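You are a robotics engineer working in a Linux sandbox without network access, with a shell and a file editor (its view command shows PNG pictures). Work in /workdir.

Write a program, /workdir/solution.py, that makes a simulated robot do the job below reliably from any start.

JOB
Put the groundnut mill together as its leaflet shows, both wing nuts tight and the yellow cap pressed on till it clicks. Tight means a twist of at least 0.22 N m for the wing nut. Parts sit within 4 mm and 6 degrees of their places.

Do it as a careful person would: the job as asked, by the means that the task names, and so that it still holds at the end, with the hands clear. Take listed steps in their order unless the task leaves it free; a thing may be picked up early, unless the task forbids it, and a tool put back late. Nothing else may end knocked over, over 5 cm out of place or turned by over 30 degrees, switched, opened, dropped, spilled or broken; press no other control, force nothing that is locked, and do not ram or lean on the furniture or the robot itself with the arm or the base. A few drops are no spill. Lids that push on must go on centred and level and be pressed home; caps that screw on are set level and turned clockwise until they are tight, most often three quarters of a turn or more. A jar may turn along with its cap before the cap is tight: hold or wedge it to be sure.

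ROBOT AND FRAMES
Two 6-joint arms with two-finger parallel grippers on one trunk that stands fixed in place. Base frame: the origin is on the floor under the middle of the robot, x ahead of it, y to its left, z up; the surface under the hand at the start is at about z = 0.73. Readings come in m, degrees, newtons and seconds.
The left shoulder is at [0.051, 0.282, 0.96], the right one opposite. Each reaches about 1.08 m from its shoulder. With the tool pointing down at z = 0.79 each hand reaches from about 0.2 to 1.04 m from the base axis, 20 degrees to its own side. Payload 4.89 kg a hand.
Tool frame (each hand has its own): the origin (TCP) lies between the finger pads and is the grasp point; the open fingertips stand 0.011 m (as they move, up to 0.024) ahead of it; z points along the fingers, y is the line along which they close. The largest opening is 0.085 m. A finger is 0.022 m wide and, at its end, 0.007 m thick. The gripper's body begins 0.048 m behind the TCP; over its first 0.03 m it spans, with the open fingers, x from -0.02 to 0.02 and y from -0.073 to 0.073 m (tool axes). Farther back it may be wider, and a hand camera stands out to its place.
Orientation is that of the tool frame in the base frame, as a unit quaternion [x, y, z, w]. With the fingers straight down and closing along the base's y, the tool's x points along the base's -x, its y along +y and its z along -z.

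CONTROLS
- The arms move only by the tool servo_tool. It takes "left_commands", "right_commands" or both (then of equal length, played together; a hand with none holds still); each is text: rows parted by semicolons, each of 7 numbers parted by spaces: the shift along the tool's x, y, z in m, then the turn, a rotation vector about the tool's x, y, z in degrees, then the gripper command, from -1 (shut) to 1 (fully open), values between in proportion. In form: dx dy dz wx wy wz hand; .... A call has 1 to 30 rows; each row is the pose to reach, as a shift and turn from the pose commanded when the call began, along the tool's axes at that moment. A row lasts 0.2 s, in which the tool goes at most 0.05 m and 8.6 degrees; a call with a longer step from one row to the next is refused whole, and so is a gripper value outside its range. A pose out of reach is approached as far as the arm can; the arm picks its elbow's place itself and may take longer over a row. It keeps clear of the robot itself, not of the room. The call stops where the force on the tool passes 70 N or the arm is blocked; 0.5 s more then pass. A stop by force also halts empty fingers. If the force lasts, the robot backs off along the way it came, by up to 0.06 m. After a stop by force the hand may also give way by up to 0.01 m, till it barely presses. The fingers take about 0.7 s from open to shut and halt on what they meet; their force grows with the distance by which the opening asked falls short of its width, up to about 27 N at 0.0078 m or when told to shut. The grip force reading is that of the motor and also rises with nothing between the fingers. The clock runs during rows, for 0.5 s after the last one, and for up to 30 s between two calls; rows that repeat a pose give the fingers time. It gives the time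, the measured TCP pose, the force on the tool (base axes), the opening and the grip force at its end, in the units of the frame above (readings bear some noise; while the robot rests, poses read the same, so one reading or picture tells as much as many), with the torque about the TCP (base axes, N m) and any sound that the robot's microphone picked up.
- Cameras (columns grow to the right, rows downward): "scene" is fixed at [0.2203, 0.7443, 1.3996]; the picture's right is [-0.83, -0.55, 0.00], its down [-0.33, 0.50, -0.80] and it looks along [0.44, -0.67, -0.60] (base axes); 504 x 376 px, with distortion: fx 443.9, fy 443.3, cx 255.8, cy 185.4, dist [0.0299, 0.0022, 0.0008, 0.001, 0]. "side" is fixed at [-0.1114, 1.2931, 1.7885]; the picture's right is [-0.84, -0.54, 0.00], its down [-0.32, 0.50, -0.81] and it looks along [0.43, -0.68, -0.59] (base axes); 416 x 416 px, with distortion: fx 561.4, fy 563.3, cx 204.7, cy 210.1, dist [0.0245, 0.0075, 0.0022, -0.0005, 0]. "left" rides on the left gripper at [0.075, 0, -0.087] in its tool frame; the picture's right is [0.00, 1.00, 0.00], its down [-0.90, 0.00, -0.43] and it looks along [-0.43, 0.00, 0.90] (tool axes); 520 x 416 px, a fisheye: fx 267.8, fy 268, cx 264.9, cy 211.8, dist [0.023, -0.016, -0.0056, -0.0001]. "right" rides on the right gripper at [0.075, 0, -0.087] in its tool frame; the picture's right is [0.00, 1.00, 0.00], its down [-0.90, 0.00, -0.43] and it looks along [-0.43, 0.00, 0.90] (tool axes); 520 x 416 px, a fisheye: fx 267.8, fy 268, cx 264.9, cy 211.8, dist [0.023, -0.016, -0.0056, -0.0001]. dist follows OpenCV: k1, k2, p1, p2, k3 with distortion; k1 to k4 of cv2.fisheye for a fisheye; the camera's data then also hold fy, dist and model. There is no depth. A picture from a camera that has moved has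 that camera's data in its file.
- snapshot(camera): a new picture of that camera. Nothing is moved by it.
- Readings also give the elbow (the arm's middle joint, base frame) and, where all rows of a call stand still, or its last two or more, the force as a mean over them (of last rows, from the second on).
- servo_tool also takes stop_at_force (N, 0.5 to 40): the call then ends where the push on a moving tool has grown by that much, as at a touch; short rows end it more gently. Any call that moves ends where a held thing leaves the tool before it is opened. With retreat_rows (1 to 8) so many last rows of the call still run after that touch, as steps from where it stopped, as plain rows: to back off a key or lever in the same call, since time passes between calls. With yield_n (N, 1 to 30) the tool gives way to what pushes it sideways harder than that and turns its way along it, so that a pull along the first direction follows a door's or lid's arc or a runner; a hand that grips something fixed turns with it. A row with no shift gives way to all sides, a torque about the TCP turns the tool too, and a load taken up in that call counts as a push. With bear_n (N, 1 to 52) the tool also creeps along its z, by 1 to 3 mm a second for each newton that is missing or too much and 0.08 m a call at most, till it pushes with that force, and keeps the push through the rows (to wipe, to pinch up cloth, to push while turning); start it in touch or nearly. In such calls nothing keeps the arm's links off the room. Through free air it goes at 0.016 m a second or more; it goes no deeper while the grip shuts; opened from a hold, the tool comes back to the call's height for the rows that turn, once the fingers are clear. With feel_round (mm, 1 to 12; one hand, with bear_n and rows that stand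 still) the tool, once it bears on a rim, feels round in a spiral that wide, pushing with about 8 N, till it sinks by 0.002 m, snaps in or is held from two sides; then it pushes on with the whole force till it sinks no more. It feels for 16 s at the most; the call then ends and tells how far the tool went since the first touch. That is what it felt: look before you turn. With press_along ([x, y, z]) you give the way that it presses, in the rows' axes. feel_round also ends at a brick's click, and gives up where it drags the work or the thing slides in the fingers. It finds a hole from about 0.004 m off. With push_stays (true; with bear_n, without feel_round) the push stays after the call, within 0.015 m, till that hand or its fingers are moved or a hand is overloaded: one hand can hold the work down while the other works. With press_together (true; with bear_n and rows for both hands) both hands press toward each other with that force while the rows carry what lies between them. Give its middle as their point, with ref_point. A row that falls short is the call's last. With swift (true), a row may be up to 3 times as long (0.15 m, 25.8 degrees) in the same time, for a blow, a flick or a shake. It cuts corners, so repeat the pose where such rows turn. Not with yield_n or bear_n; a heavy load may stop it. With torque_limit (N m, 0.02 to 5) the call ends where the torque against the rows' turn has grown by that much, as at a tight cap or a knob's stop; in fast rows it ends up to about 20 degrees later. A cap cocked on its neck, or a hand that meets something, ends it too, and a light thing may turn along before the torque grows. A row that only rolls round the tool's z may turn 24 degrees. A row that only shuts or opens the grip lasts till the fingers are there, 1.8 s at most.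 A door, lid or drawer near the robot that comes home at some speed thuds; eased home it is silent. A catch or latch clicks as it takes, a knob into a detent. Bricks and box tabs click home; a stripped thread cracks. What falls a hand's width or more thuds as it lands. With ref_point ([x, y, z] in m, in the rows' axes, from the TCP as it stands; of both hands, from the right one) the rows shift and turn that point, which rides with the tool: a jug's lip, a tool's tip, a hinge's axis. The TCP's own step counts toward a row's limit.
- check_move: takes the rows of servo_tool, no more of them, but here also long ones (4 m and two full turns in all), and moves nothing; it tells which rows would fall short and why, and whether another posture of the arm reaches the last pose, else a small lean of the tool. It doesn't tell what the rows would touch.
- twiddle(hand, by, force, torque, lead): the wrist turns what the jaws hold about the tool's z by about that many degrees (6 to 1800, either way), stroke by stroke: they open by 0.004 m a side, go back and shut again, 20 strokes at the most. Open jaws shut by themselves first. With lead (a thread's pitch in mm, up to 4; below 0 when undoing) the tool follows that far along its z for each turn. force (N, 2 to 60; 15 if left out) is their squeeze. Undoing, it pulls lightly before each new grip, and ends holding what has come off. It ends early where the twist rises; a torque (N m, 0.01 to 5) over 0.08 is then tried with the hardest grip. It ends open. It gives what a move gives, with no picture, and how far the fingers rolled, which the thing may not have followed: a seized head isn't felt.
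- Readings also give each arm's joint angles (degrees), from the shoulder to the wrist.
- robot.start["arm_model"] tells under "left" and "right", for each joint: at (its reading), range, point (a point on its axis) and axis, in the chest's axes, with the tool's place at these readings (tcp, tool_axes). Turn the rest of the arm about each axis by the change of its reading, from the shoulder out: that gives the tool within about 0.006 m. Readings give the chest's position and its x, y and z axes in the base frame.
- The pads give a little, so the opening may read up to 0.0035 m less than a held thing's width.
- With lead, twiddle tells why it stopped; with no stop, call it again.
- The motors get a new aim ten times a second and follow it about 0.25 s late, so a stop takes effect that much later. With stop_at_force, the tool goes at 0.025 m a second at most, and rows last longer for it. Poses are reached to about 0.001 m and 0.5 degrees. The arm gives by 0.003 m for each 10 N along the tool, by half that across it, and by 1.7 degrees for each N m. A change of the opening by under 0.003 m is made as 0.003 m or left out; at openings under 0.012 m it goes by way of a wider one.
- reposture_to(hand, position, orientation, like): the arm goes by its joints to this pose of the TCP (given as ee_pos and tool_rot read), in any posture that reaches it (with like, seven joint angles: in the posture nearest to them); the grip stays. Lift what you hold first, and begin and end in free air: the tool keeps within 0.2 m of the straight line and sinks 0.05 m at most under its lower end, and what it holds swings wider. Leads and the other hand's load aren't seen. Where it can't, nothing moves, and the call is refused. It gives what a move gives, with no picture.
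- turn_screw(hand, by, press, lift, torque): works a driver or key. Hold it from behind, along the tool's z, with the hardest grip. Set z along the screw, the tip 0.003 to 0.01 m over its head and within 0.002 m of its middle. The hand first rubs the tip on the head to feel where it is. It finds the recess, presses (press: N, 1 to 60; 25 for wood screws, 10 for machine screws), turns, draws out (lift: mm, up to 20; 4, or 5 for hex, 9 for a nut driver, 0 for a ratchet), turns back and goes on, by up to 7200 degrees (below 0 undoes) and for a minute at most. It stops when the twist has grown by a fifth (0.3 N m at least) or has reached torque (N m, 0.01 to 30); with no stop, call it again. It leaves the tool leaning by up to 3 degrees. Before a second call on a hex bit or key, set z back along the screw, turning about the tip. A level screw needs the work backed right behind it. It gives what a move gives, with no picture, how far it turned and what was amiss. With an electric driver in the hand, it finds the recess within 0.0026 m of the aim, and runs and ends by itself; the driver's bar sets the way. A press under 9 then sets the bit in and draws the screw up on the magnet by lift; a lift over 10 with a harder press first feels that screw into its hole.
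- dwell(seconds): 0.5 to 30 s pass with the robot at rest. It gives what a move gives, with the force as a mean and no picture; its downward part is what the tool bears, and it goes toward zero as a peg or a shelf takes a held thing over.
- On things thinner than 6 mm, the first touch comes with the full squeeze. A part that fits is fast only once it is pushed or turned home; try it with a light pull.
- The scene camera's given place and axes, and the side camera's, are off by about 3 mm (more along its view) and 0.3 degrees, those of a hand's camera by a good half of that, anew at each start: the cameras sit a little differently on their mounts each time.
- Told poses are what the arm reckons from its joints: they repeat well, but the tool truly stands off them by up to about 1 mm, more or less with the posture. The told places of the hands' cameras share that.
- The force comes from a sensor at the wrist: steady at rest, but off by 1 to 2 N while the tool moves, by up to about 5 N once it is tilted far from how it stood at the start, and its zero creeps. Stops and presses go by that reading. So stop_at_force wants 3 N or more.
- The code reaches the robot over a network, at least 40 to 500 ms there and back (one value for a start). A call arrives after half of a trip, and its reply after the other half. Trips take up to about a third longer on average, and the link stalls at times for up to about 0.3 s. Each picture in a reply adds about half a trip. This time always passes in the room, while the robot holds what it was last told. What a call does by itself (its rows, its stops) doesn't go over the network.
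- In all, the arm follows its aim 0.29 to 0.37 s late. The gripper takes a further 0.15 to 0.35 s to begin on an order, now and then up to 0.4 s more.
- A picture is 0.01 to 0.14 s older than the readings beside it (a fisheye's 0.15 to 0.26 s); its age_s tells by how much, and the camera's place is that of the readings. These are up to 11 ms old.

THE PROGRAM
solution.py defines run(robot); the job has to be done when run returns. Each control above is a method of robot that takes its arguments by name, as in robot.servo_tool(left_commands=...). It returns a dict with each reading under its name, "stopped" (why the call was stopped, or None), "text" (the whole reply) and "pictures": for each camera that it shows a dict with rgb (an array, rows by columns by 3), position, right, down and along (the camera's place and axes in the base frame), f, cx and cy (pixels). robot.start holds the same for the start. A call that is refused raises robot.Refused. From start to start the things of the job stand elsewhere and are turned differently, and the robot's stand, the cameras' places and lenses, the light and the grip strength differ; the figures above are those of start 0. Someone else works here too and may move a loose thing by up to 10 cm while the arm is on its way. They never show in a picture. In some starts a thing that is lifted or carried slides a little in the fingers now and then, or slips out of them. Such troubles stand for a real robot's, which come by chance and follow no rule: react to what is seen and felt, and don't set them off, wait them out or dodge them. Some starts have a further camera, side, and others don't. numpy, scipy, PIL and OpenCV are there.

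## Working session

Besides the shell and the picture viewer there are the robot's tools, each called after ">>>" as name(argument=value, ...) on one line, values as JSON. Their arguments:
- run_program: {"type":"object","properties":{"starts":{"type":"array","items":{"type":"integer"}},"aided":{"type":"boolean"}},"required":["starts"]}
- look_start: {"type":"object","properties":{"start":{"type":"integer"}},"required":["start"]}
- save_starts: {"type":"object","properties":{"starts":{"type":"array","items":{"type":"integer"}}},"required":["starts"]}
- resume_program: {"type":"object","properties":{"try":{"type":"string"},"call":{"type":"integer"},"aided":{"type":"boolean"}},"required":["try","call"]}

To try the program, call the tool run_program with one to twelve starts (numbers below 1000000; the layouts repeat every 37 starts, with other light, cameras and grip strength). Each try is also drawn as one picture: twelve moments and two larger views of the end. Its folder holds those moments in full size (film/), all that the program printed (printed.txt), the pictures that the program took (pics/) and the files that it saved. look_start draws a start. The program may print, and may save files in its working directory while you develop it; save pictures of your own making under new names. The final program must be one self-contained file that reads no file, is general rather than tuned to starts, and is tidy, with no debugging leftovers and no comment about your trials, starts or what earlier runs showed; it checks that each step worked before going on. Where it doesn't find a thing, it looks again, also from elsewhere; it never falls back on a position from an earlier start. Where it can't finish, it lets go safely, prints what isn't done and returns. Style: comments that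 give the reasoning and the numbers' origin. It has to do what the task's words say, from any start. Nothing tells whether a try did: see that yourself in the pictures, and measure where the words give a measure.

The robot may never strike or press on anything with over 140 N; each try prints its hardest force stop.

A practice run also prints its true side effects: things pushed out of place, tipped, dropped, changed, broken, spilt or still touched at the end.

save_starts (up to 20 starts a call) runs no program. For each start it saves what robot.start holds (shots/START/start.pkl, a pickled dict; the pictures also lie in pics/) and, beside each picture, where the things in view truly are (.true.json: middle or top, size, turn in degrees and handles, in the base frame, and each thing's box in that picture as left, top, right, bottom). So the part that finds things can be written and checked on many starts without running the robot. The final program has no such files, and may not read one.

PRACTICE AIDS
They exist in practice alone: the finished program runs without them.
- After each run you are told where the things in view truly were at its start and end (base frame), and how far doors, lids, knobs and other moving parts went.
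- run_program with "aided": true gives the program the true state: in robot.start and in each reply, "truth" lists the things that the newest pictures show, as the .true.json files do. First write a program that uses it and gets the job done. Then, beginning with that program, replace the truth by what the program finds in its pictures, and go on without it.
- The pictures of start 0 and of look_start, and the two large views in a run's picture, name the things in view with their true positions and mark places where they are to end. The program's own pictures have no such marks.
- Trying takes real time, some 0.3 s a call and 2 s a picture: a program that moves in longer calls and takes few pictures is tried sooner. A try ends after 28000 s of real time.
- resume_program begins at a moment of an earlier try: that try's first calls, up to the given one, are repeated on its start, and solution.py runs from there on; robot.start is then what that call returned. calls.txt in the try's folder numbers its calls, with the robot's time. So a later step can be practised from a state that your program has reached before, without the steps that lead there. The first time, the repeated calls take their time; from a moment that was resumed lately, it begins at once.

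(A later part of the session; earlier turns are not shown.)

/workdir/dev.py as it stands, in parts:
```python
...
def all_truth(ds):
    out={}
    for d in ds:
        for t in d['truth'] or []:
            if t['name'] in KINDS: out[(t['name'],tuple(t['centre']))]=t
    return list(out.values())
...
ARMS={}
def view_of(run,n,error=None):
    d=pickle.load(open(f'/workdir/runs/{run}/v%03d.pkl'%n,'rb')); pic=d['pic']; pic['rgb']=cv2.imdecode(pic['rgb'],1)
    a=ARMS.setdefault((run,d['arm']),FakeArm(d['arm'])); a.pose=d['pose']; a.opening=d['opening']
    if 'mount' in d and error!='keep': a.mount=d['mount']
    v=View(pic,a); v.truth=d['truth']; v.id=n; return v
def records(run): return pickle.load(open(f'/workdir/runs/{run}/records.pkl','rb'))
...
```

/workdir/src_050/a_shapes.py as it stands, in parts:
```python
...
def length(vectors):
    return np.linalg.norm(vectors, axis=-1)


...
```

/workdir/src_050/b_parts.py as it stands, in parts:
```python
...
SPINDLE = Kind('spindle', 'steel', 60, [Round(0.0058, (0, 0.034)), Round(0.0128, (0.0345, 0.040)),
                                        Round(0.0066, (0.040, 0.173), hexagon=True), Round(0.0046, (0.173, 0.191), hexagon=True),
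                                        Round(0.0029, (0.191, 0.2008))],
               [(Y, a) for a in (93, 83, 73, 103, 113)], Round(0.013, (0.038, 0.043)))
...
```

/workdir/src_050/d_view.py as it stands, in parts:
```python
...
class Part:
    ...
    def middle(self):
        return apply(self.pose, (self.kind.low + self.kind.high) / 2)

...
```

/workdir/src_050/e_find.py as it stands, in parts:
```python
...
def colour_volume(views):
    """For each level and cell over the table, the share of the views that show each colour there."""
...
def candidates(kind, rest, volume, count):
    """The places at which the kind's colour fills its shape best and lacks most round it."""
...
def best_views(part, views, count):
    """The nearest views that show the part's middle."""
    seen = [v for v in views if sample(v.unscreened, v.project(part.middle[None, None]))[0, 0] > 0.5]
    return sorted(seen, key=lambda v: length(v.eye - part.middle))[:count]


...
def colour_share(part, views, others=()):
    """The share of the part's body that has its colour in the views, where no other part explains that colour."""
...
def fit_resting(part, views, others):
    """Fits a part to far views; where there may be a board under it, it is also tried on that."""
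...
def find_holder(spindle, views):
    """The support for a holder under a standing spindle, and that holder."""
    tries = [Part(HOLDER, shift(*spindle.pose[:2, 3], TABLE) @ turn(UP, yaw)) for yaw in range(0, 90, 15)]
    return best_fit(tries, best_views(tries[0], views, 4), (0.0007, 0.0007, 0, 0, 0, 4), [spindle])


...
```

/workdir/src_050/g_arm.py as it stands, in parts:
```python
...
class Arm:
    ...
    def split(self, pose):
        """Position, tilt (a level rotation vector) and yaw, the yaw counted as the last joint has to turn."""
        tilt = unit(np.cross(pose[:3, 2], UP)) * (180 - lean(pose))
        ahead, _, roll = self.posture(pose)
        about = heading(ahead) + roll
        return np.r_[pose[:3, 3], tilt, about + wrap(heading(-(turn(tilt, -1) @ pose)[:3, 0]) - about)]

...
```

View /workdir/v/a.png

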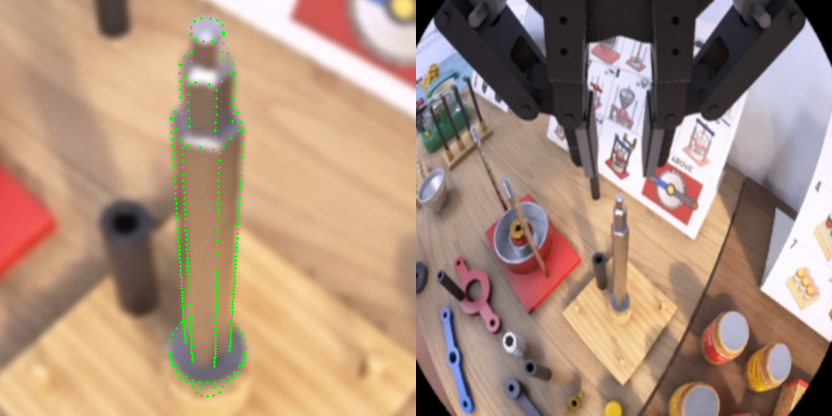

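```bash
cd /workdir && cat > t_sp2.py <<'E'
from dev import *
import sys
for run in sys.argv[1:]:
    run=run.rstrip('/').split('/')[-1]
    sv=[r for r in records(run) if r['tag']=='survey'][0]
    V=[view_of(run,n) for n in sv['views'][::2]]
    TR=all_truth([dict(truth=v.truth) for v in V]); t=[t for t in TR if t['name']=='mill spindle'][0]
    vol=colour_volume(V); out=[]
    for name in ('steel','dark'):
      SPINDLE.colour=name
      C=candidates(SPINDLE,0,vol,60)
      k=[i for i,(m,p) in enumerate(C) if length(p.middle[:2]-t['centre'][:2])<0.008]
      out.append('%s rank %s merit %s'%(name,k[:1],['%.2f'%C[i][0] for i in k[:1]]))
    SPINDLE.colour='steel'
    rows=[]
    for m,p in candidates(SPINDLE,0,vol,28):
        near=best_views(p,V,4)
        if len(near)<2: continue
        f=fit_resting(p,near,[]); true=length(p.middle[:2]-t['centre'][:2])<0.005
        h=find_holder(p,V)[0] if f>0.1 or true else 0
        rows.append((true,f,h,colour_share(p,near),m))
    R=[r for r in rows if r[0]]; F=sorted((r for r in rows if not r[0]),key=lambda r:-r[1]-r[2])
    print(run,*out,'| true',['f%.2f h%.2f c%.2f'%r[1:4] for r in R[:1]],'| false',['f%.2f h%.2f c%.2f'%r[1:4] for r in F[:2]],flush=True)
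    ARMS.clear()
E
ls -d runs/035* runs/041* runs/043* runs/050* runs/033* | xargs -P2 -n4 python3 t_sp2.py 2>&1 | sort
```

```text
                                         ~~~~^^^^^^^^^^^^^^^^^^^^^^^^^^^^^^^^^^^^^^^^^
                                         ~~~~^^^^^^^^^^^^^^^^^^^^^^^^^^^^^^^^^^^^^^^^^
                                         ~~~~^^^^^^^^^^^^^^^^^^^^^^^^^^^^^^^^^^^^^^^^^
                   ~~~~~~~^^^^^
                   ~~~~~~~^^^^^
                   ~~~~~~~^^^^^
    def records(run): return pickle.load(open(f'/workdir/runs/{run}/records.pkl','rb'))
    def records(run): return pickle.load(open(f'/workdir/runs/{run}/records.pkl','rb'))
    def records(run): return pickle.load(open(f'/workdir/runs/{run}/records.pkl','rb'))
    sv=[r for r in records(run) if r['tag']=='survey'][0]
    sv=[r for r in records(run) if r['tag']=='survey'][0]
    sv=[r for r in records(run) if r['tag']=='survey'][0]
  File "/workdir/dev.py", line 50, in records
  File "/workdir/dev.py", line 50, in records
  File "/workdir/dev.py", line 50, in records
  File "/workdir/t_sp2.py", line 5, in <module>
  File "/workdir/t_sp2.py", line 5, in <module>
  File "/workdir/t_sp2.py", line 5, in <module>
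033_start14 steel rank [0] merit ['0.56'] dark rank [9] merit ['0.36'] | true ['f0.41 h0.58 c0.62'] | false ['f0.29 h0.30 c0.98', 'f0.26 h0.33 c0.97']
033_start24 steel rank [0] merit ['0.46'] dark rank [] merit [] | true ['f0.37 h0.55 c0.34'] | false ['f0.24 h0.30 c0.92', 'f0.28 h0.15 c0.89']
033_start27 steel rank [0] merit ['0.63'] dark rank [28] merit ['0.15'] | true ['f0.40 h0.49 c0.55'] | false ['f0.23 h0.27 c0.96', 'f0.25 h0.19 c0.95']
033_start28 steel rank [3] merit ['0.47'] dark rank [20] merit ['0.20'] | true ['f0.25 h0.42 c0.41'] | false ['f0.26 h0.15 c0.88', 'f0.11 h0.24 c0.80']
033_start30 steel rank [0] merit ['0.56'] dark rank [26] merit ['0.19'] | true ['f0.32 h0.47 c0.52'] | false ['f0.25 h0.22 c0.99', 'f0.27 h0.18 c0.86']
033_start31 steel rank [0] merit ['0.56'] dark rank [15] merit ['0.21'] | true ['f0.27 h0.40 c0.54'] | false ['f0.25 h0.30 c0.91', 'f0.29 h0.18 c0.93']
033_start32 steel rank [0] merit ['0.54'] dark rank [] merit [] | true ['f0.27 h0.44 c0.45'] | false ['f0.24 h0.19 c0.85', 'f0.27 h0.14 c0.51']
033_start35 steel rank [0] merit ['0.59'] dark rank [14] merit ['0.25'] | true ['f0.34 h0.41 c0.52'] | false ['f0.29 h0.18 c0.90', 'f0.27 h0.17 c0.93']
035_start370 steel rank [0] merit ['0.66'] dark rank [24] merit ['0.19'] | true ['f0.25 h0.47 c0.68'] | false ['f0.21 h0.21 c0.99', 'f0.19 h0.22 c0.90']
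035_start378 steel rank [0] merit ['0.51'] dark rank [31] merit ['0.14'] | true ['f0.29 h0.38 c0.51'] | false ['f0.26 h0.20 c0.90', 'f0.26 h0.17 c0.98']
041_start408 steel rank [0] merit ['0.55'] dark rank [18] merit ['0.19'] | true ['f0.32 h0.45 c0.52'] | false ['f0.24 h0.22 c1.00', 'f0.18 h0.15 c0.82']
041_start410 steel rank [0] merit ['0.48'] dark rank [45] merit ['0.14'] | true ['f0.36 h0.62 c0.51'] | false ['f0.28 h0.25 c0.89', 'f0.30 h0.22 c0.97']
041_start411 steel rank [0] merit ['0.57'] dark rank [6] merit ['0.31'] | true ['f0.32 h0.39 c0.59'] | false ['f0.23 h0.24 c0.89', 'f0.25 h0.21 c0.99']
041_start413 steel rank [0] merit ['0.59'] dark rank [] merit [] | true ['f0.26 h0.32 c0.49'] | false ['f0.24 h0.21 c0.68', 'f0.28 h0.15 c0.77']
041_start416 steel rank [6] merit ['0.47'] dark rank [9] merit ['0.30'] | true ['f0.30 h0.41 c0.36'] | false ['f0.17 h0.20 c0.81', 'f0.21 h0.14 c0.74']
041_start419 steel rank [0] merit ['0.50'] dark rank [36] merit ['0.16'] | true ['f0.48 h0.69 c0.45'] | false ['f0.24 h0.31 c0.93', 'f0.24 h0.22 c0.73']
041_start420 steel rank [0] merit ['0.52'] dark rank [20] merit ['0.24'] | true ['f0.32 h0.49 c0.51'] | false ['f0.26 h0.20 c0.93', 'f0.20 h0.21 c0.97']
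041_start422 steel rank [0] merit ['0.53'] dark rank [] merit [] | true ['f0.33 h0.53 c0.56'] | false ['f0.18 h0.22 c0.85', 'f0.25 h0.14 c0.86']
043_start423 steel rank [0] merit ['0.56'] dark rank [4] merit ['0.42'] | true ['f0.34 h0.48 c0.47'] | false ['f0.23 h0.21 c0.96', 'f0.25 h0.19 c0.99']
043_start424 steel rank [0] merit ['0.50'] dark rank [18] merit ['0.20'] | true ['f0.23 h0.33 c0.50'] | false ['f0.21 h0.31 c0.92', 'f0.25 h0.26 c0.97']
043_start425 steel rank [0] merit ['0.47'] dark rank [16] merit ['0.21'] | true ['f0.33 h0.47 c0.38'] | false ['f0.22 h0.24 c0.97', 'f0.22 h0.20 c0.98']
043_start426 steel rank [0] merit ['0.50'] dark rank [40] merit ['0.15'] | true ['f0.26 h0.42 c0.35'] | false ['f0.26 h0.13 c0.98', 'f0.18 h0.21 c0.94']
043_start427 steel rank [14] merit ['0.32'] dark rank [] merit [] | true ['f0.42 h0.50 c0.35'] | false ['f0.22 h0.29 c0.90', 'f0.26 h0.21 c0.96']
043_start428 steel rank [0] merit ['0.58'] dark rank [16] merit ['0.25'] | true ['f0.23 h0.31 c0.42'] | false ['f0.27 h0.19 c0.99', 'f0.20 h0.23 c0.97']
043_start429 steel rank [0] merit ['0.53'] dark rank [37] merit ['0.16'] | true ['f0.28 h0.56 c0.47'] | false ['f0.28 h0.29 c0.99', 'f0.29 h0.20 c0.90']
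043_start430 steel rank [0] merit ['0.57'] dark rank [4] merit ['0.44'] | true ['f0.41 h0.66 c0.60'] | false ['f0.23 h0.22 c0.90', 'f0.13 h0.32 c0.72']
050_start421 steel rank [0] merit ['0.53'] dark rank [] merit [] | true ['f0.28 h0.38 c0.47'] | false ['f0.26 h0.29 c0.96', 'f0.25 h0.17 c0.98']
050_start423 steel rank [3] merit ['0.54'] dark rank [4] merit ['0.42'] | true ['f0.32 h0.49 c0.49'] | false ['f0.25 h0.20 c0.90', 'f0.25 h0.18 c0.99']
050_start427 steel rank [11] merit ['0.35'] dark rank [] merit [] | true ['f0.43 h0.51 c0.38'] | false ['f0.26 h0.22 c0.97', 'f0.23 h0.23 c0.92']
050_start431 steel rank [0] merit ['0.51'] dark rank [] merit [] | true ['f0.35 h0.41 c0.41'] | false ['f0.23 h0.32 c0.98', 'f0.26 h0.28 c0.98']
050_start432 steel rank [0] merit ['0.54'] dark rank [26] merit ['0.18'] | true ['f0.32 h0.51 c0.48'] | false ['f0.22 h0.15 c0.94', 'f0.17 h0.20 c0.75']
050_start433 steel rank [0] merit ['0.54'] dark rank [34] merit ['0.14'] | true ['f0.38 h0.52 c0.59'] | false ['f0.26 h0.18 c0.96', 'f0.21 h0.22 c0.90']
050_start434 steel rank [0] merit ['0.53'] dark rank [4] merit ['0.39'] | true ['f0.41 h0.40 c0.54'] | false ['f0.18 h0.23 c0.96', 'f0.21 h0.20 c0.98']
050_start435 steel rank [1] merit ['0.46'] dark rank [37] merit ['0.14'] | true ['f0.33 h0.41 c0.42'] | false ['f0.23 h0.26 c0.94', 'f0.24 h0.22 c0.97']
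FileNotFoundError: [Errno 2] No such file or directory: '/workdir/runs/035_start371/records.pkl'
FileNotFoundError: [Errno 2] No such file or directory: '/workdir/runs/035_start374/records.pkl'
FileNotFoundError: [Errno 2] No such file or directory: '/workdir/runs/035_start379/records.pkl'
Traceback (most recent call last):
Traceback (most recent call last):
Traceback (most recent call last):
```

```bash
cd /workdir; ls; wc -l src/*.py; cat src/e_find.py
```

```text
build.py
bundle.py
cam.py
col.pkl
dev.py
e1.py
exp1.py
exp2.py
exp3.py
exp4.py
exp5.py
exp6.py
exp7.py
lg.py
lib0.py
lib1.py
o0.txt
o1.txt
off.py
p_bar.py
p_crank.py
p_drop.py
pics
plan_view.py
rot.pkl
runs
shots
show.py
solution.py
src
src_025
src_028
src_033
src_037
src_043
src_050
start0
summ.py
t_423.py
t_a.py
t_arm.py
t_b.py
t_bar.py
t_bar2.py
t_c.py
t_cal.py
t_cap.py
t_cap2.py
t_close.py
t_col.py
t_dark.py
t_det.py
t_det2.py
t_f.py
t_feat.py
t_feat2.py
t_h.py
t_h2.py
t_hop.py
t_k.py
t_k2.py
t_k3.py
t_k4.py
t_k5.py
t_k6.py
t_k7.py
t_k8.py
t_k9.py
t_l.py
t_lay.py
t_m.py
t_mask.py
t_mem.py
t_p.py
t_p2.py
t_p3.py
t_p4.py
t_p5.py
t_reach.py
t_reg.py
t_s.py
t_slip.py
t_sp.py
t_sp2.py
t_st.py
t_w.py
tools_edit.py
tools_truth.py
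v
   226 src/a_shapes.py
    43 src/b_parts.py
    77 src/c_gripper.py
   233 src/d_view.py
   244 src/e_find.py
    38 src/f_stereo.py
   333 src/g_arm.py
   297 src/h_plan.py
   706 src/i_job.py
   148 src/y_debug.py
  2345 total


# ---------------------------------------------------------------------------------- finding parts

CELL = 0.003
AREA = grid((0.38, -0.40, TABLE), (1.13, 0.66, TABLE), CELL)[:, :, 0]  # all that the two hands can reach of the table
LEVELS = np.arange(0.004, 0.085, 0.007)
BOARD = 0.012  # the top of the plate, the bridge and the spindle's holder, on which a part may stand


def colour_volume(views):
    """For each level and cell over the table, the share of the views that show each colour there."""
    total = np.zeros((len(LEVELS), *AREA.shape[:2], len(COLOURS) + 1), np.float32)
    for view in views:
        for level, z in zip(total, LEVELS):
            level += view.colours_at(AREA + z * UP)
    return total[..., :-1] / np.maximum(total[..., -1:], 2)


def rested(kind, turned, floor=TABLE):
    """The pose with the given turn at which a kind rests on a floor, its middle over the origin."""
    T = turned @ shift(*-(kind.low + kind.high) / 2)
    return shift(z=floor - apply(T, kind.rim_points)[:, 2].min()) @ T


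@functools.cache
def templates(kind, rest):
    """For each turn of one way to rest: the pose, and per level +weights inside the shape, -weights round it."""
    standing = abs(kind.rests[rest][2, 2]) > 0.99
    span = kind.period * (kind.period > 60) if standing else 360
    out = []
    for yaw in np.arange(0, max(span, 1), 10 if length(kind.high - kind.low) > 0.1 else 20):
        pose = rested(kind, turn(UP, yaw) @ kind.rests[rest], TABLE + BOARD * (kind is SPINDLE and standing))
        shape = Part(kind if rest else kind.coloured, pose)
        half = CELL * np.ceil(abs(apply(pose, kind.rim_points)[:, :2]).max(0) / CELL + 4.5) + 1e-6
        plan = grid(np.r_[-half, TABLE], np.r_[half, TABLE], CELL)[:, :, 0]
        inside = {k: ndimage.binary_fill_holes(shape.distance(plan + z * UP) < 0.0012) for k, z in enumerate(LEVELS)}
        inside = {k: s for k, s in inside.items() if s.any()}
        rings = {k: ndimage.binary_dilation(s, iterations=3) & ~ndimage.binary_dilation(s) for k, s in inside.items()}
        sizes = [sum(map(np.sum, masks.values())) for masks in (inside, rings)]
        out.append((pose, {k: inside[k] / sizes[0] - rings[k] / sizes[1] for k in inside}))
    return out


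def candidates(kind, rest, volume, count):
    """The places at which the kind's colour fills its shape best and lacks most round it."""
    volumes = [np.ascontiguousarray(volume[..., k]) for k, colour in enumerate(COLOURS) if colour.startswith(kind.colour)]
    poses, weights = zip(*templates(kind, rest))
    merits = np.array([np.max([sum(cv2.filter2D(v[k], -1, w) for k, w in levels.items()) for v in volumes], axis=0) for levels in weights])
    merit = merits.max(0)
    peaks = np.argwhere((merit == ndimage.maximum_filter(merit, 11)) & (merit > 0.12))
    peaks = sorted(map(tuple, peaks), key=lambda cell: -merit[cell])[:count]
    return [(merit[cell], Part(kind, shift(*AREA[cell][:2]) @ poses[merits[:, cell[0], cell[1]].argmax()])) for cell in peaks]


def best_views(part, views, count):
    """The nearest views that show the part's middle."""
    seen = [v for v in views if sample(v.unscreened, v.project(part.middle[None, None]))[0, 0] > 0.5]
    return sorted(seen, key=lambda v: length(v.eye - part.middle))[:count]


def rest_frame(part):
    """Level axes at the part's middle, x along its axis if it lies."""
    return shift(*part.middle) @ turn(UP, heading(part.pose[:3, 2]))


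def end_for_end(part):
    return part.pose @ shift(z=part.kind.height) @ DOWN


def is_standing(part):
    return abs(part.pose[2, 2]) > 0.97


def rest_play(part, size):
    """How a resting part may be off: a standing one stays plumb, a lying one may lean on something."""
    degrees = 1200 * size * min(2, 0.1 / length(part.kind.high - part.kind.low))
    if is_standing(part):
        return size, size, 0, 0, 0, degrees * (part.kind.period > 0)
    return size, size, size, 0, degrees, degrees


def colour_share(part, views, others=()):
    """The share of the part's body that has its colour in the views, where no other part explains that colour."""
    body = part.kind.skin
    if part.pose[2, 2] > 0.97:
        body = body[part.kind.coloured.distance(body) < 0.001]
    body = apply(part.pose, body[::1 + len(body) // 200])
    match = seen = 0
    for view in views:
        colours = view.colours_at(body[None])[0]
        behind = view.eye + (body - view.eye) * ((view.eye[2] - TABLE) / (view.eye[2] - body[:, 2]))[:, None]
        own = np.ones(len(body), bool)
        for other in others:
            if other.kind.colour == part.kind.colour:
                own &= ~other.hides(behind, view.eye)
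        match, seen = match + colours[own, COLOURS.index(part.kind.colour)].sum(), seen + colours[:, -1].sum()
    return match / (seen + 1)


def is_shown(part, views, support):
    """Whether a part is really there; edges alone can be matched by chance, and so can colour.

    The spindle's shaft mirrors the table, so that only its shoulders show clear edges.
    """
    return support > SEEN * (0.6 if part.kind is SPINDLE else 1) and colour_share(part, views) > 0.2


def neighbours(part, others, within=0.25):
    return [p for p in others if p is not part and length((p.middle - part.middle)[:2]) < within]


def fit_resting(part, views, others):
    """Fits a part to far views; where there may be a board under it, it is also tried on that."""
    def fitted(z):
        """The wide search can stray onto a shadow's edge, so the pose that the colour gives is also just refined."""
        tries = [(Part(part.kind, shift(z=z) @ part.pose), wide) for wide in (True, False)]
        play = np.maximum(rest_play(part, 0.003), (0, 0, z / 8, 0, 0, 0))  # boards differ a little in height
        return max(((fit(p, views, play, others, rest_frame(p), wide), p) for p, wide in tries), key=lambda f: f[0])

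    def has_board(tried, within):
        return part.kind is SPACER and is_standing(part) or any(other.distance(np.r_[tried.middle[:2], TABLE + BOARD / 2]) < within for other in others)

    support, best = fitted(0)
    if part.kind is not SPINDLE and has_board(part, 0.008):
        high_support, high = fitted(BOARD)
        if high_support > support and has_board(high, 0.001):
            support, best = high_support, high
    part.pose = best.pose
    return support


def find_holder(spindle, views):
    """The support for a holder under a standing spindle, and that holder."""
    tries = [Part(HOLDER, shift(*spindle.pose[:2, 3], TABLE) @ turn(UP, yaw)) for yaw in range(0, 90, 15)]
    return best_fit(tries, best_views(tries[0], views, 4), (0.0007, 0.0007, 0, 0, 0, 4), [spindle])


def look_alikes(part):
    """The poses that far views cannot tell from a toppled part's: end for end, leaning otherwise, or slid along a shaft."""
    if part.kind is SPINDLE:
        return [pose @ shift(z=z) for pose in (part.pose, end_for_end(part)) for z in np.linspace(-0.04, 0.04, 9)]
    if part.kind is CAP:  # it is about as wide as it is high
        turns = [np.eye(4), DOWN, *[turn(UP, yaw) @ turn(*ON_SIDE) for yaw in range(0, 180, 20)]]
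        return [shift(*part.middle[:2]) @ rested(CAP, turned, max(TABLE, part.skin[:, 2].min())) for turned in turns]
    frame = rest_frame(part)
    return [frame @ turn(UP, yaw) @ turn(Y, pitch) @ inverse(frame) @ part.pose for yaw in (0, 180) for pitch in (0, 15, -15)]


def best_look_alike(part, views, others):
    """The support of the best match among a part's look-alikes in close views, and that match."""
    for _ in range(2):
        tries = [Part(part.kind, pose) for pose in look_alikes(part)]
        support, part = max(((fit(p, views, rest_play(p, 0.003), others, rest_frame(p)), p) for p in tries), key=lambda f: f[0])
    return support, part


def is_still_there(part, views, others):
    near, others, seen = best_views(part, views, 4), neighbours(part, others, 0.15), Part(part.kind, part.pose)
    if len(near) < 2 or fit(seen, near, rest_play(part, 0.0015), others, rest_frame(part)) < 1.25 * SEEN:
        return False
    return colour_share(seen, near, others) > 0.35 and length(seen.middle - part.middle) < 0.003


def right_way_up(cap, views):
    """The cap's pose, turned over if the views have the dark hole at its other end."""
    evidence = 0.0
    for view, (end, sign) in itertools.product(views, ((cap.pose, -1), (end_for_end(cap), 1))):
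        facing = -end[:3, 2] @ unit(view.eye - end[:3, 3])
        spots = apply(end, [[r * turn(UP, a)[:3, 0] for a in range(0, 360, 30)] for r in (0.0005, 0.002, 0.007)])
        red, green, _ = np.moveaxis(sample(view.rgb, view.project(spots)), -1, 0)
        if facing > 0.2 and view.colours_at(spots)[2, :, COLOURS.index('yellow')].mean() > 0.6:
            light = red + green
            evidence += sign * facing * (0.7 - light[:2].min() / np.median(light[2])) / length(view.eye - cap.middle)
    return end_for_end(cap) if evidence > 0 else cap.pose


def cover(part, surfaces):
    """The share of a part that has some surface over it, as a piece of something taller or a picture in the leaflet has."""
    over = surfaces[surfaces[:, 2] > part.skin[:, 2].max() + 0.025]
    return (cKDTree(over[:, :2]).query(part.skin[::7, :2], distance_upper_bound=0.006)[0] < 1).mean()


def plausibility(part, volume, known):
    """Parts are laid out on bare wood, within about 0.35 m of the base."""
    x, y = np.rint((part.middle - AREA[0, 0])[:2] / CELL).astype(int)
    cells = np.s_[max(x - 30, 0):x + 31, max(y - 30, 0):y + 31]
    away = cKDTree(part.skin[:, :2]).query(AREA[cells][..., :2])[0]
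    ring = (away > 0.008) & (away < 0.03)
    for other in neighbours(part, known, 0.15):
        ring &= cKDTree(other.skin[:, :2]).query(AREA[cells][..., :2])[0] > 0.008
    covered = volume[0][cells][..., COLOURS.index('dark in shade'):].max(-1)[ring].sum() / (ring.sum() + 1)
    return -0.3 * covered - sum(max(0, length((part.middle - p.middle)[:2]) - 0.35) for p in known if p.kind is BASE)


def overlaps(part, others):
    most = 0.4 if part.kind is SPINDLE else 0.08  # far views place a fallen spindle only roughly on what it lies across
    return any((other.distance(part.skin) < -0.001).mean() > most for other in neighbours(part, others, 0.15))


def find_parts(kinds, views, known, surfaces, toppled=False, last_seen=(), doubt=lambda part: 0):
    """The best match in the views for each of the kinds; those that nothing matches are left out.

    Spacers are also sought lying, and so is everything if it may have toppled. Real parts score over 0.4
    and chance matches mostly under 0.3; a part that is hidden now keeps the place where it was last seen.
    """
    def matches(kind, first, last):
        for rest in range(len(kind.rests) if kind is SPACER or toppled else 1):
            for merit, part in candidates(kind, rest, volume, last)[first:]:
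                near, others = best_views(part, views, 4), neighbours(part, known + found, 0.15)
                covered = 0 if kind in (BASE, PLATE, BRIDGE) else np.clip(3 * cover(part, surfaces) - 0.3, 0, 1)
                if len(near) > 1 and colour_share(part, near, others) > 0.1:
                    score = fit_resting(part, near, others) + 0.4 * merit - 0.05 * (rest > 0) - 0.3 * covered
                    if kind is SPINDLE and not rest and score > 0.2:
                        score += find_holder(part, views)[0] - 0.35  # it can stand nowhere else
                    yield score + plausibility(part, volume, known + found) - doubt(part), part, near

    def nested(kind):
        """A slim part that falls into the hopper or the pan stands in its tube. An empty tube scores 0.3 at most."""
        for vessel in (p for p in known + found if p.kind in (HOPPER, PAN) and p.pose[2, 3] < TABLE + 0.005):
            part = Part(kind, vessel.pose)
            support = fit(part, best_views(part, views, 4), rest_play(part, 0.002), [vessel])
            if support > 0.42:
                yield support, part, None

    def worth(match):
        score, part, near = match
        return score * (min(1, 0.1 + 1.5 * colour_share(part, near, known + found)) if near else 1) * (not overlaps(part, known + found))

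    volume, found = colour_volume(views), []
    for kind in dict.fromkeys(kinds):
        few, widened = 6 + 2 * kinds.count(kind), False
        pool = [*((0.3, part, None) for part in last_seen if part.kind is kind), *matches(kind, 0, few)]
        if toppled and kind in (BUSH, WORM, SPACER):
            pool += nested(kind)
        for _ in range(kinds.count(kind)):
            # Other things of its colour, such as the lids of jars, can fill all of the first places.
            if not widened and max(map(worth, pool), default=0) < 0.4:
                pool, widened = [*pool, *matches(kind, few, few + 20)], True
            scores = list(map(worth, pool))
            if max(scores, default=0) > 0.2:
                found.append(pool.pop(np.argmax(scores))[1])
                found[-1].score = max(scores), sorted(scores)[-2] if len(scores) > 1 else 0  #dbg
    return found
```

```bash
cd /workdir; sed -n 1,360p src/i_job.py
```

```text
# ----------------------------------------------------------------------------------------- the job

# Where the hands look over the table from: x, y, yaw and pitch. At this height they clear all that stands on it.
# At a yaw near 150 the camera is on the hand's far side and sees behind the mill.
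STATIONS = {'left': [(0.64, 0.50, 0, 0), (0.78, 0.48, 0, 15), (0.72, 0.38, 80, 0), (0.80, 0.24, 150, 0), (0.76, 0.20, 0, 15),
                     (0.72, 0.14, -80, 0), (0.62, 0.18, 0, 0)],
            'right': [(0.64, -0.12, 0, 0), (0.78, -0.15, 0, 15), (0.71, -0.01, 80, 0), (0.70, -0.13, -80, 0), (0.755, -0.11, -140, 0)]}
STATION_HEIGHT = 1.05
LARGEST_FIRST = [PLATE, BRIDGE, HOPPER, PAN, BURR, CRANK, WORM, SPINDLE, BUSH, CAP, NUT, SPACER]
PITCH = 0.0013  # of the posts' thread
WINGS_FREE = 0.048  # an opening at which the fingers pass round a wing nut
NUDGE = np.array((0.0004, 0.0004, 0.5))  # along x and y, and about z: about the play of a bar on the posts
CAP_HOME = 0.2318  # the cap's top over the table, once it has clicked
TIGHT_NUT = 0.34  # N m; the task asks for 0.22, and the wrist's reading is good to about 0.04


class Job:
    def __init__(self, robot):
        self.arms = [Arm(robot, 'left'), Arm(robot, 'right')]
        self.done = 0  # how many of the seats are finished
        self.mill, self.loose, self.holder = [], [], []  # the mill begins with its base
        self.surfaces = np.empty((0, 3))  # of all other things
        self.area = None  # where the parts lay at first, which is certain to be table
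        self.first_look = [], []  # the views and the parts of the first survey
        self.mirages, self.hemmed_in = [], []
        self.active = self.studied_by = self.taken_from = None
        self.seat_in_doubt = False
        self.surveys = self.setbacks = self.detours = 0
        self.random = np.random.default_rng(0)

    @property
    def parts(self):
        return self.mill + self.loose + self.holder

    @property
    def seat(self):
        return SEATS[self.done]

    def mounted(self, kind):
        return next(p for p in self.mill if p.kind is kind)

    def relief(self, *without, also=(), scatter=0.004):
        """All that stands on the table. Stereo points are sparse and scatter, so they are widened."""
        surfaces = [self.surfaces + scatter * way for way in (X, -X, Y, -Y)]
        return Relief(*surfaces, *[p.skin for p in self.parts if p not in without], *also)

    def future_mill(self, until=len(SEATS)):
        return [apply(self.mill[0].pose @ shift(seat.x, 0, seat.z), seat.kind.skin) for seat in SEATS[self.done:until]]

    def park(self, arm):
        pose = shift(0.45, 0.5 * arm.side, 1.08) @ DOWN
        if length((arm.pose - pose)[:3, 3]) > 0.01:
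            arm.travel(pose, self.relief())

    def use(self, arm):
        """Only one arm works at a time; the other waits out of its way."""
        if arm is not self.active:
            self.park(next(other for other in self.arms if other is not arm))
            self.active = arm

    def arm_for(self, point):
        """The working arm, unless the other one reaches the point better."""
        return max(self.arms, key=lambda arm: min(arm.spare(shift(*point) @ DOWN), 0.02) + 0.005 * (arm is self.active))

    # Seeing

    def survey(self):
        """Looks over the table with both hands, each time from other places. The views come in pairs, for stereo."""
        views, relief = [], self.relief()
        offset = self.random.uniform(-0.03, 0.03, 2) * (self.surveys > 0)
        for arm in sorted(self.arms, key=lambda a: a is not self.active):
            self.use(arm)
            for x, y, yaw, pitch in STATIONS[arm.name]:
                pose = shift(*offset + (x, y), STATION_HEIGHT) @ turn(UP, yaw) @ turn(Y, -pitch) @ DOWN
                arm.travel(pose, relief)
                views.append(arm.look())
                arm.follow([shift(x=0.04) @ pose], BRISK)
                views.append(arm.look())
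            if not self.surveys:
                calibrate([view for view in views if view.arm is arm])
        self.surveys += 1
        note('survey', views=views)  #dbg
        self.take_stock(views)

    def take_stock(self, views):
        """Finds the mill, the loose parts and everything else on the table."""
        surfaces, views = without_strays(map_surfaces(views)), views[::2]
        self.find_mill(views, surfaces)
        self.find_loose(views, surfaces)
        # The parts' models are more exact than the stereo points on them, which scatter by some millimetres.
        near_parts = Relief(*[p.skin for p in self.parts], *self.future_mill()).height(surfaces, ROOMY)
        self.surfaces = without_strays(surfaces[(near_parts < TABLE + 0.001) | (surfaces[:, 2] > near_parts + 0.03)])
        if self.area is None and len(self.loose) > len(SEATS) / 2:
            self.area = Delaunay([p.middle[:2] for p in self.parts])
            self.first_look = views, [Part(p.kind, p.pose) for p in self.parts]
            for part in self.loose:
                part.studied = is_upright(part)  # as it was laid out
        if self.area is None:
            raise Retry('the parts are not to be seen')
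        self.hemmed_in = list(filter(self.will_be_hemmed_in, neighbours(self.mill[0], self.loose)))
        self.studied_by = None
        note('found', job=self)  #dbg

    def find_mill(self, views, surfaces):
        if self.mill and self.refit_mill(best_views(self.mill[0], views, 4), 0.003):
            return
        found = find_parts([BASE], views, [], surfaces)
        if not found:
            raise Retry('the base is not to be seen')
        if not self.mill:
            self.mill = found
        else:
            self.move_mill(min((found[0].pose @ turn(UP, a) for a in (0, 180)), key=lambda T: angle_between(T, self.mill[0].pose)))

    def find_loose(self, views, surfaces):
        for view, part in itertools.product(views, self.mill[1:]):
            view.screen(part)
        kept = [part for part in self.loose if is_still_there(part, views, self.parts)]
        missing = collections.Counter(seat.kind for seat in SEATS[len(self.mill) - 1:]) - collections.Counter(p.kind for p in kept)
        found = find_parts(sorted(missing.elements(), key=LARGEST_FIRST.index), views, self.mill + self.holder + kept, surfaces,
                           self.area is not None, [part for part in self.loose if part not in kept], self.doubt)
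        self.loose = kept + found
        for cap in (part for part in self.loose if part.kind is CAP and self.area is not None):
            cap.pose = right_way_up(cap, views)
        self.holder = [find_holder(p, views)[1] for p in found if p.kind is SPINDLE and is_upright(p)] or self.holder

    def doubt(self, part):
        """What speaks against a match: that it has been tried in vain, or that its colour was there from the start,
        when all parts of its kind were seen elsewhere."""
        def refutations(match):
            return sum(m.kind is match.kind and length(m.middle - match.middle) < 0.01 for m in self.mirages)

        views, parts = self.first_look
        all_seen = sum(p.kind is part.kind and not refutations(p) for p in parts) >= sum(seat.kind is part.kind for seat in SEATS)
        colour = colour_share(part, best_views(part, views, 4), neighbours(part, parts, 0.15))
        return 0.1 * refutations(part) + 0.6 * all_seen * max(0, colour - 0.25)

    def refute(self, part, why='is not where it was'):
        self.loose.remove(part)
        self.mirages.append(part)
        return Retry(f'the {part.kind.name} {why}')

    def will_be_hemmed_in(self, part):
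        """Whether there will be no good grip on a part when its turn comes, because the mill has grown in the way."""
        its_turn = max(k for k, seat in enumerate(SEATS) if seat.kind is part.kind)
        relief = self.relief(*self.loose, also=self.future_mill(its_turn))
        return not any(grip.cost < 5 for grip in find_grips(self.arms, part, relief, grip_poses(part)))

    def move_mill(self, base_pose):
        move = base_pose @ inverse(self.mill[0].pose)
        for part in self.mill:
            part.pose = move @ part.pose

    def refit_mill(self, views, play):
        base = Part(BASE, self.mill[0].pose)
        support = fit(base, views, (play, play, 0, 0, 0, 400 * play), self.mill[1:])
        note('mill', part=base, views=views, support=support, before=self.mill[0].pose)  #dbg
        if support > SEEN:
            self.move_mill(base.pose)
        return support > SEEN

    def refit(self, part, views, play, frame=None):
        """Fits a known part anew, and returns whether the views show it. A hexagon that may be far off is tried at three turns."""
        yaws = (0, 20, -20) if part.kind.period == 60 and play[5] > 1 and is_standing(part) else (0,)
        support, seen = best_fit([Part(part.kind, part.pose @ turn(UP, a)) for a in yaws], views, play, neighbours(part, self.parts), frame)
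        note('refit', part=seen, views=views, support=support, before=part.pose)  #dbg
        if not is_shown(seen, views, support):
            return False
        part.pose = right_way_up(seen, views) if part.kind is CAP else seen.pose
        return True

    def look_round(self, arm, point):
        """Two views from opposite sides of a point, so that what the camera's mount is off by cancels out."""
        self.use(arm)
        way, relief = np.copysign(1, arm.posture(arm.pose)[2]), self.relief()
        pose = arm.drawn_in(point, 85 * way)
        swept = np.vstack([apply(pose @ turn(UP, a), hand_points(OPEN)[::5]) for a in range(0, 360, 20)])
        arm.travel(arm.drawn_in(pose[:3, 3] + max(0, relief.lift(swept, ROOMY) + 0.012) * UP, 85 * way), relief)
        views = [arm.look()]
        arm.roll(180 * way)
        return views + [arm.look()]

    def study_mill(self, arm):
        """Measures the mill with the arm that is to work on it: each arm has its own small errors."""
        top = max(p.skin[:, 2].max() for p in self.mill)
        views = self.look_round(arm, np.r_[self.mill[0].pose[:2, 3], top + 0.045])
        self.studied_by = None
        if not self.refit_mill(views, 0.002):
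            raise Retry('the base is not where it was')
        # The bush, the spindle and the cap have play; the latest of them marks the axis and hides the one before.
        for guide in [p for p in self.mill if p.kind in (BUSH, SPINDLE, CAP)][-1:]:
            self.refit(guide, views, (0.0007, 0.0007, 0, 0, 0, guide.kind.period / 60))
        self.studied_by = arm
        return views

    def study_toppled(self, part):
        views = self.look_round(self.arm_for(part.middle + 0.1 * UP), part.middle + 0.07 * UP)
        support, seen = best_look_alike(part, views, neighbours(part, self.parts))
        note('toppled', part=seen, views=views, support=support, before=part.pose)  #dbg
        if not is_shown(seen, views, support):
            raise self.refute(part)
        part.pose, part.studied = raised(seen.pose, max(0, TABLE - seen.skin[:, 2].min())), True
        if part.kind is CAP:
            part.pose = right_way_up(part, views)

    def check_load(self, arm, view):
        """Measures how the part is held. It can slide along the pads, swing between them and spin about its own axis."""
        held, kind = arm.held, arm.load.kind
        frame = shift(*apply(arm.pose, (fingertip(arm.opening) - 0.005) * UP))
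        across, along = arm.pose[:3, 1], held.pose[:3, 2]
        frame[:3, :3] = np.column_stack([unit(np.cross(across, along)), across, np.cross(unit(np.cross(across, along)), across)])
        play = np.array((0.001, 0.0003, 0.001, 1.5 if kind is HOPPER else 0.15, 1.0, 0.7 * (kind.period > 0 and kind is not SPINDLE)))
        slid = Part(kind, held.pose)
        support, wide_support = fit(held, [view], play, self.mill, frame, wide=False), fit(slid, [view], 3.5 * play, self.mill, frame)
        note('load', part=slid if wide_support > support + 0.08 else held, views=[view], support=support, before=arm.held.pose, arm=arm, why='%.2f' % wide_support)  #dbg
        # A wide search gains up to 0.07 by chance.
        if wide_support > support + 0.08:
            support, held = wide_support, slid
        if support < 0.45 and not is_shown(held, [view], support):
            raise Retry(f'the {kind.name} has shifted in the fingers')
        arm.load.pose = inverse(arm.pose) @ held.pose

    def check_base(self, view, held):
        """Makes sure that the mill has not been moved meanwhile; the load may hide most of it."""
        base = Part(BASE, self.mill[0].pose)
        support = fit(base, [view], (0.001, 0.001, 0, 0, 0, 0.3), [*self.mill[1:], held])
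        note('target', part=base, views=[view], support=support, before=self.mill[0].pose)  #dbg
        if support < 0.7 * SEEN or length(base.middle - self.mill[0].middle) > 0.0045:
            raise Retry('the base is not where it was')

    def find_on_mill(self, views, near):
        """The part that the views show in the present seat or caught above it, or None.

        Without a pose to start near, each of its turns is tried.
        """
        seat = self.seat
        pose, others = self.seat_pose(seat, near), self.mill[:self.done + 1]
        yaws = range(0, seat.kind.period, 20) if near is None and seat.kind in (NUT, CRANK) else (0,)

        def best(rises, tilt):
            tries = [Part(seat.kind, raised(pose, rise) @ turn(UP, yaw)) for yaw in yaws for rise in rises]
            play = 0.0007, 0.0007, 0.0015, tilt, tilt, 6 * (seat.kind.period > 0)
            support, part = max(((fit(p, views, play, others, p.pose), p) for p in tries), key=lambda f: f[0])
            note('seated', part=part, views=views, support=support, before=pose, colour=float(colour_share(part, views)))  #dbg
            return support * is_shown(part, views, support), part

        support, part = best((0, -THREAD / 2, -THREAD) if near is None and seat.kind is NUT else (0,), 0)
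        if support < 0.42:
            caught = best([*np.subtract(seat.entries, seat.z), *np.arange(0.008, seat.entries[0] - seat.z, 0.008)], 3)
            if caught[0] > max(support, SEEN) + 0.1:
                support, part = caught
        return part if support else None

    def check_seat(self, arm, near=None):
        """Returns whether the present seat's part is on the mill. If it is caught above its seat it counts as loose."""
        part = self.find_on_mill(self.study_mill(arm), near)
        del self.mill[self.done + 1:]
        self.seat_in_doubt = False
        if part is None:
            return False
        if part.pose[2, 3] > TABLE + self.seat.z + 0.004:
            self.loose.append(part)
        else:
            rise = part.pose[2, 3] - TABLE - self.seat.z if part.kind is NUT else 0
            self.mill.append(Part(part.kind, raised(self.seat_pose(self.seat, part.pose), rise)))
        return True

    # Handling

    def grips(self, part, rough=False):
        """Grips on a part. The working arm is preferred; after setbacks chance has a say, so that they do not repeat."""
        if any(burdens(other, part) for other in neighbours(part, self.loose, 0.15)):
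            return []
        grips = find_grips(self.arms, part, self.relief(part), grip_poses(part, rough))
        if rough and not grips:
            grips = self.tight_grips(part, part)
        return [grip._replace(cost=grip.cost + 0.7 * (grip.arm is not self.active) + self.setbacks * self.random.random() / 2) for grip in grips]

    def tight_grips(self, part, *without):
        """The last resort: grips with little to spare, to which the hand has to feel its way down."""
        return find_grips(self.arms, part, self.relief(*without, scatter=0), [*grip_poses(part), *end_grip_poses(part)])

    def take(self, part, planner, for_mill=False):
        """Plans, looks at the part from just over the grip, plans again if it lies otherwise, and takes it.

        Returns the plan, or None if there is none.
        """
        if not part.studied and (part.kind is CAP or not is_standing(part)):
            self.study_toppled(part)
        for _ in range(6):
            plan = planner(part)
            if plan is None:
                return None
            grip, arm = plan.grip, plan.grip.arm
            note('plan', plan=plan, part=part)  #dbg
            if for_mill and self.studied_by is not arm:
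                self.study_mill(arm)
                continue
            self.use(arm)
            arm.travel(raised(grip.pose, grip.hover), self.relief(), grip.opening)
            before, middle = part.pose, part.middle
            if not self.refit(part, [arm.look()], (0.002, 0.002, 0, 0, 0, rest_play(part, 0.002)[5]), rest_frame(part)):
                raise self.refute(part)
            # The spindle's flats are hard to see; the width of the grip will tell how they stand.
            if length(part.middle - middle) < 0.003 and angle_between(part.pose, before) < (22 if part.kind is SPINDLE else 3.5):
                break
        else:
            raise self.refute(part)
        if part.kind is SPINDLE and is_upright(part):
            part.pose = shift(*part.middle - middle) @ before
        pose = part.pose @ inverse(before) @ grip.pose
        self.close_on(arm, pose, part.kind, grip.width)
        self.loose.remove(part)
        if part.skin[:, 2].min() < TABLE + 2 * BOARD:
            self.taken_from = pose @ grip.held.pose
        arm.load = Part(part.kind, inverse(arm.pose) @ pose @ grip.held.pose)
        arm.load.pose[1, 3] = grip.held.pose[1, 3]  # the fingers centre it between them
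        if part.kind is SPINDLE and arm.opening > 0.014:  # 13.2 mm across its flats, 15.2 across its corners
            arm.load.pose = arm.load.pose @ turn(UP, 30)
        return plan

    def close_on(self, arm, pose, kind, width):
        """From over the pose down to it, and shuts the fingers."""
        opening = arm.asked
        arm.settle(raised(pose, arm.pose[2, 3] - pose[2, 3]))
        if arm.follow([pose], SLOW, stop_at_force=5) and arm.pose[2, 3] > pose[2, 3] + 0.003:
            raise Retry(f'the fingers came down on something at the {kind.name}')
        arm.set_fingers(0.0)
        if abs(arm.opening - width) > 0.004 or arm.opening < 0.0015:
            arm.set_fingers(opening)
            raise Retry(f'the fingers did not get the {kind.name}')

    def let_go(self, arm, opening=None):
        """Opens the fingers and lifts them clear. Returns the part, at the pose at which it was let go."""
        part, arm.load = arm.held, None
        arm.set_fingers(opening or min(round(arm.opening + 0.014, 3), OPEN))
        arm.lift(0.025)
        return part

    def put_down(self, arm, goal, **guard):
        arm.travel(raised(goal, 0.02) @ inverse(arm.load.pose), self.relief(), **guard)
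        arm.touch(0.035)
        part = self.let_go(arm)
        if lean(part.pose) < 12:
            part.pose = shift(*goal[:3, 3]) @ turn(UP, heading(goal[:3, 0]))
        self.loose.append(part)
        return part

    def put_back(self, arm):
        """Returns the load to where it was taken from, by touch; if it hangs on something, it is left there."""
        try:
            self.put_down(arm, self.taken_from, stop_at_force=12)
        except Retry:
            self.seat_in_doubt = True
            if arm.load:
                arm.touch(arm.foot + 0.01, SLOW)
                self.let_go(arm)
            raise
```

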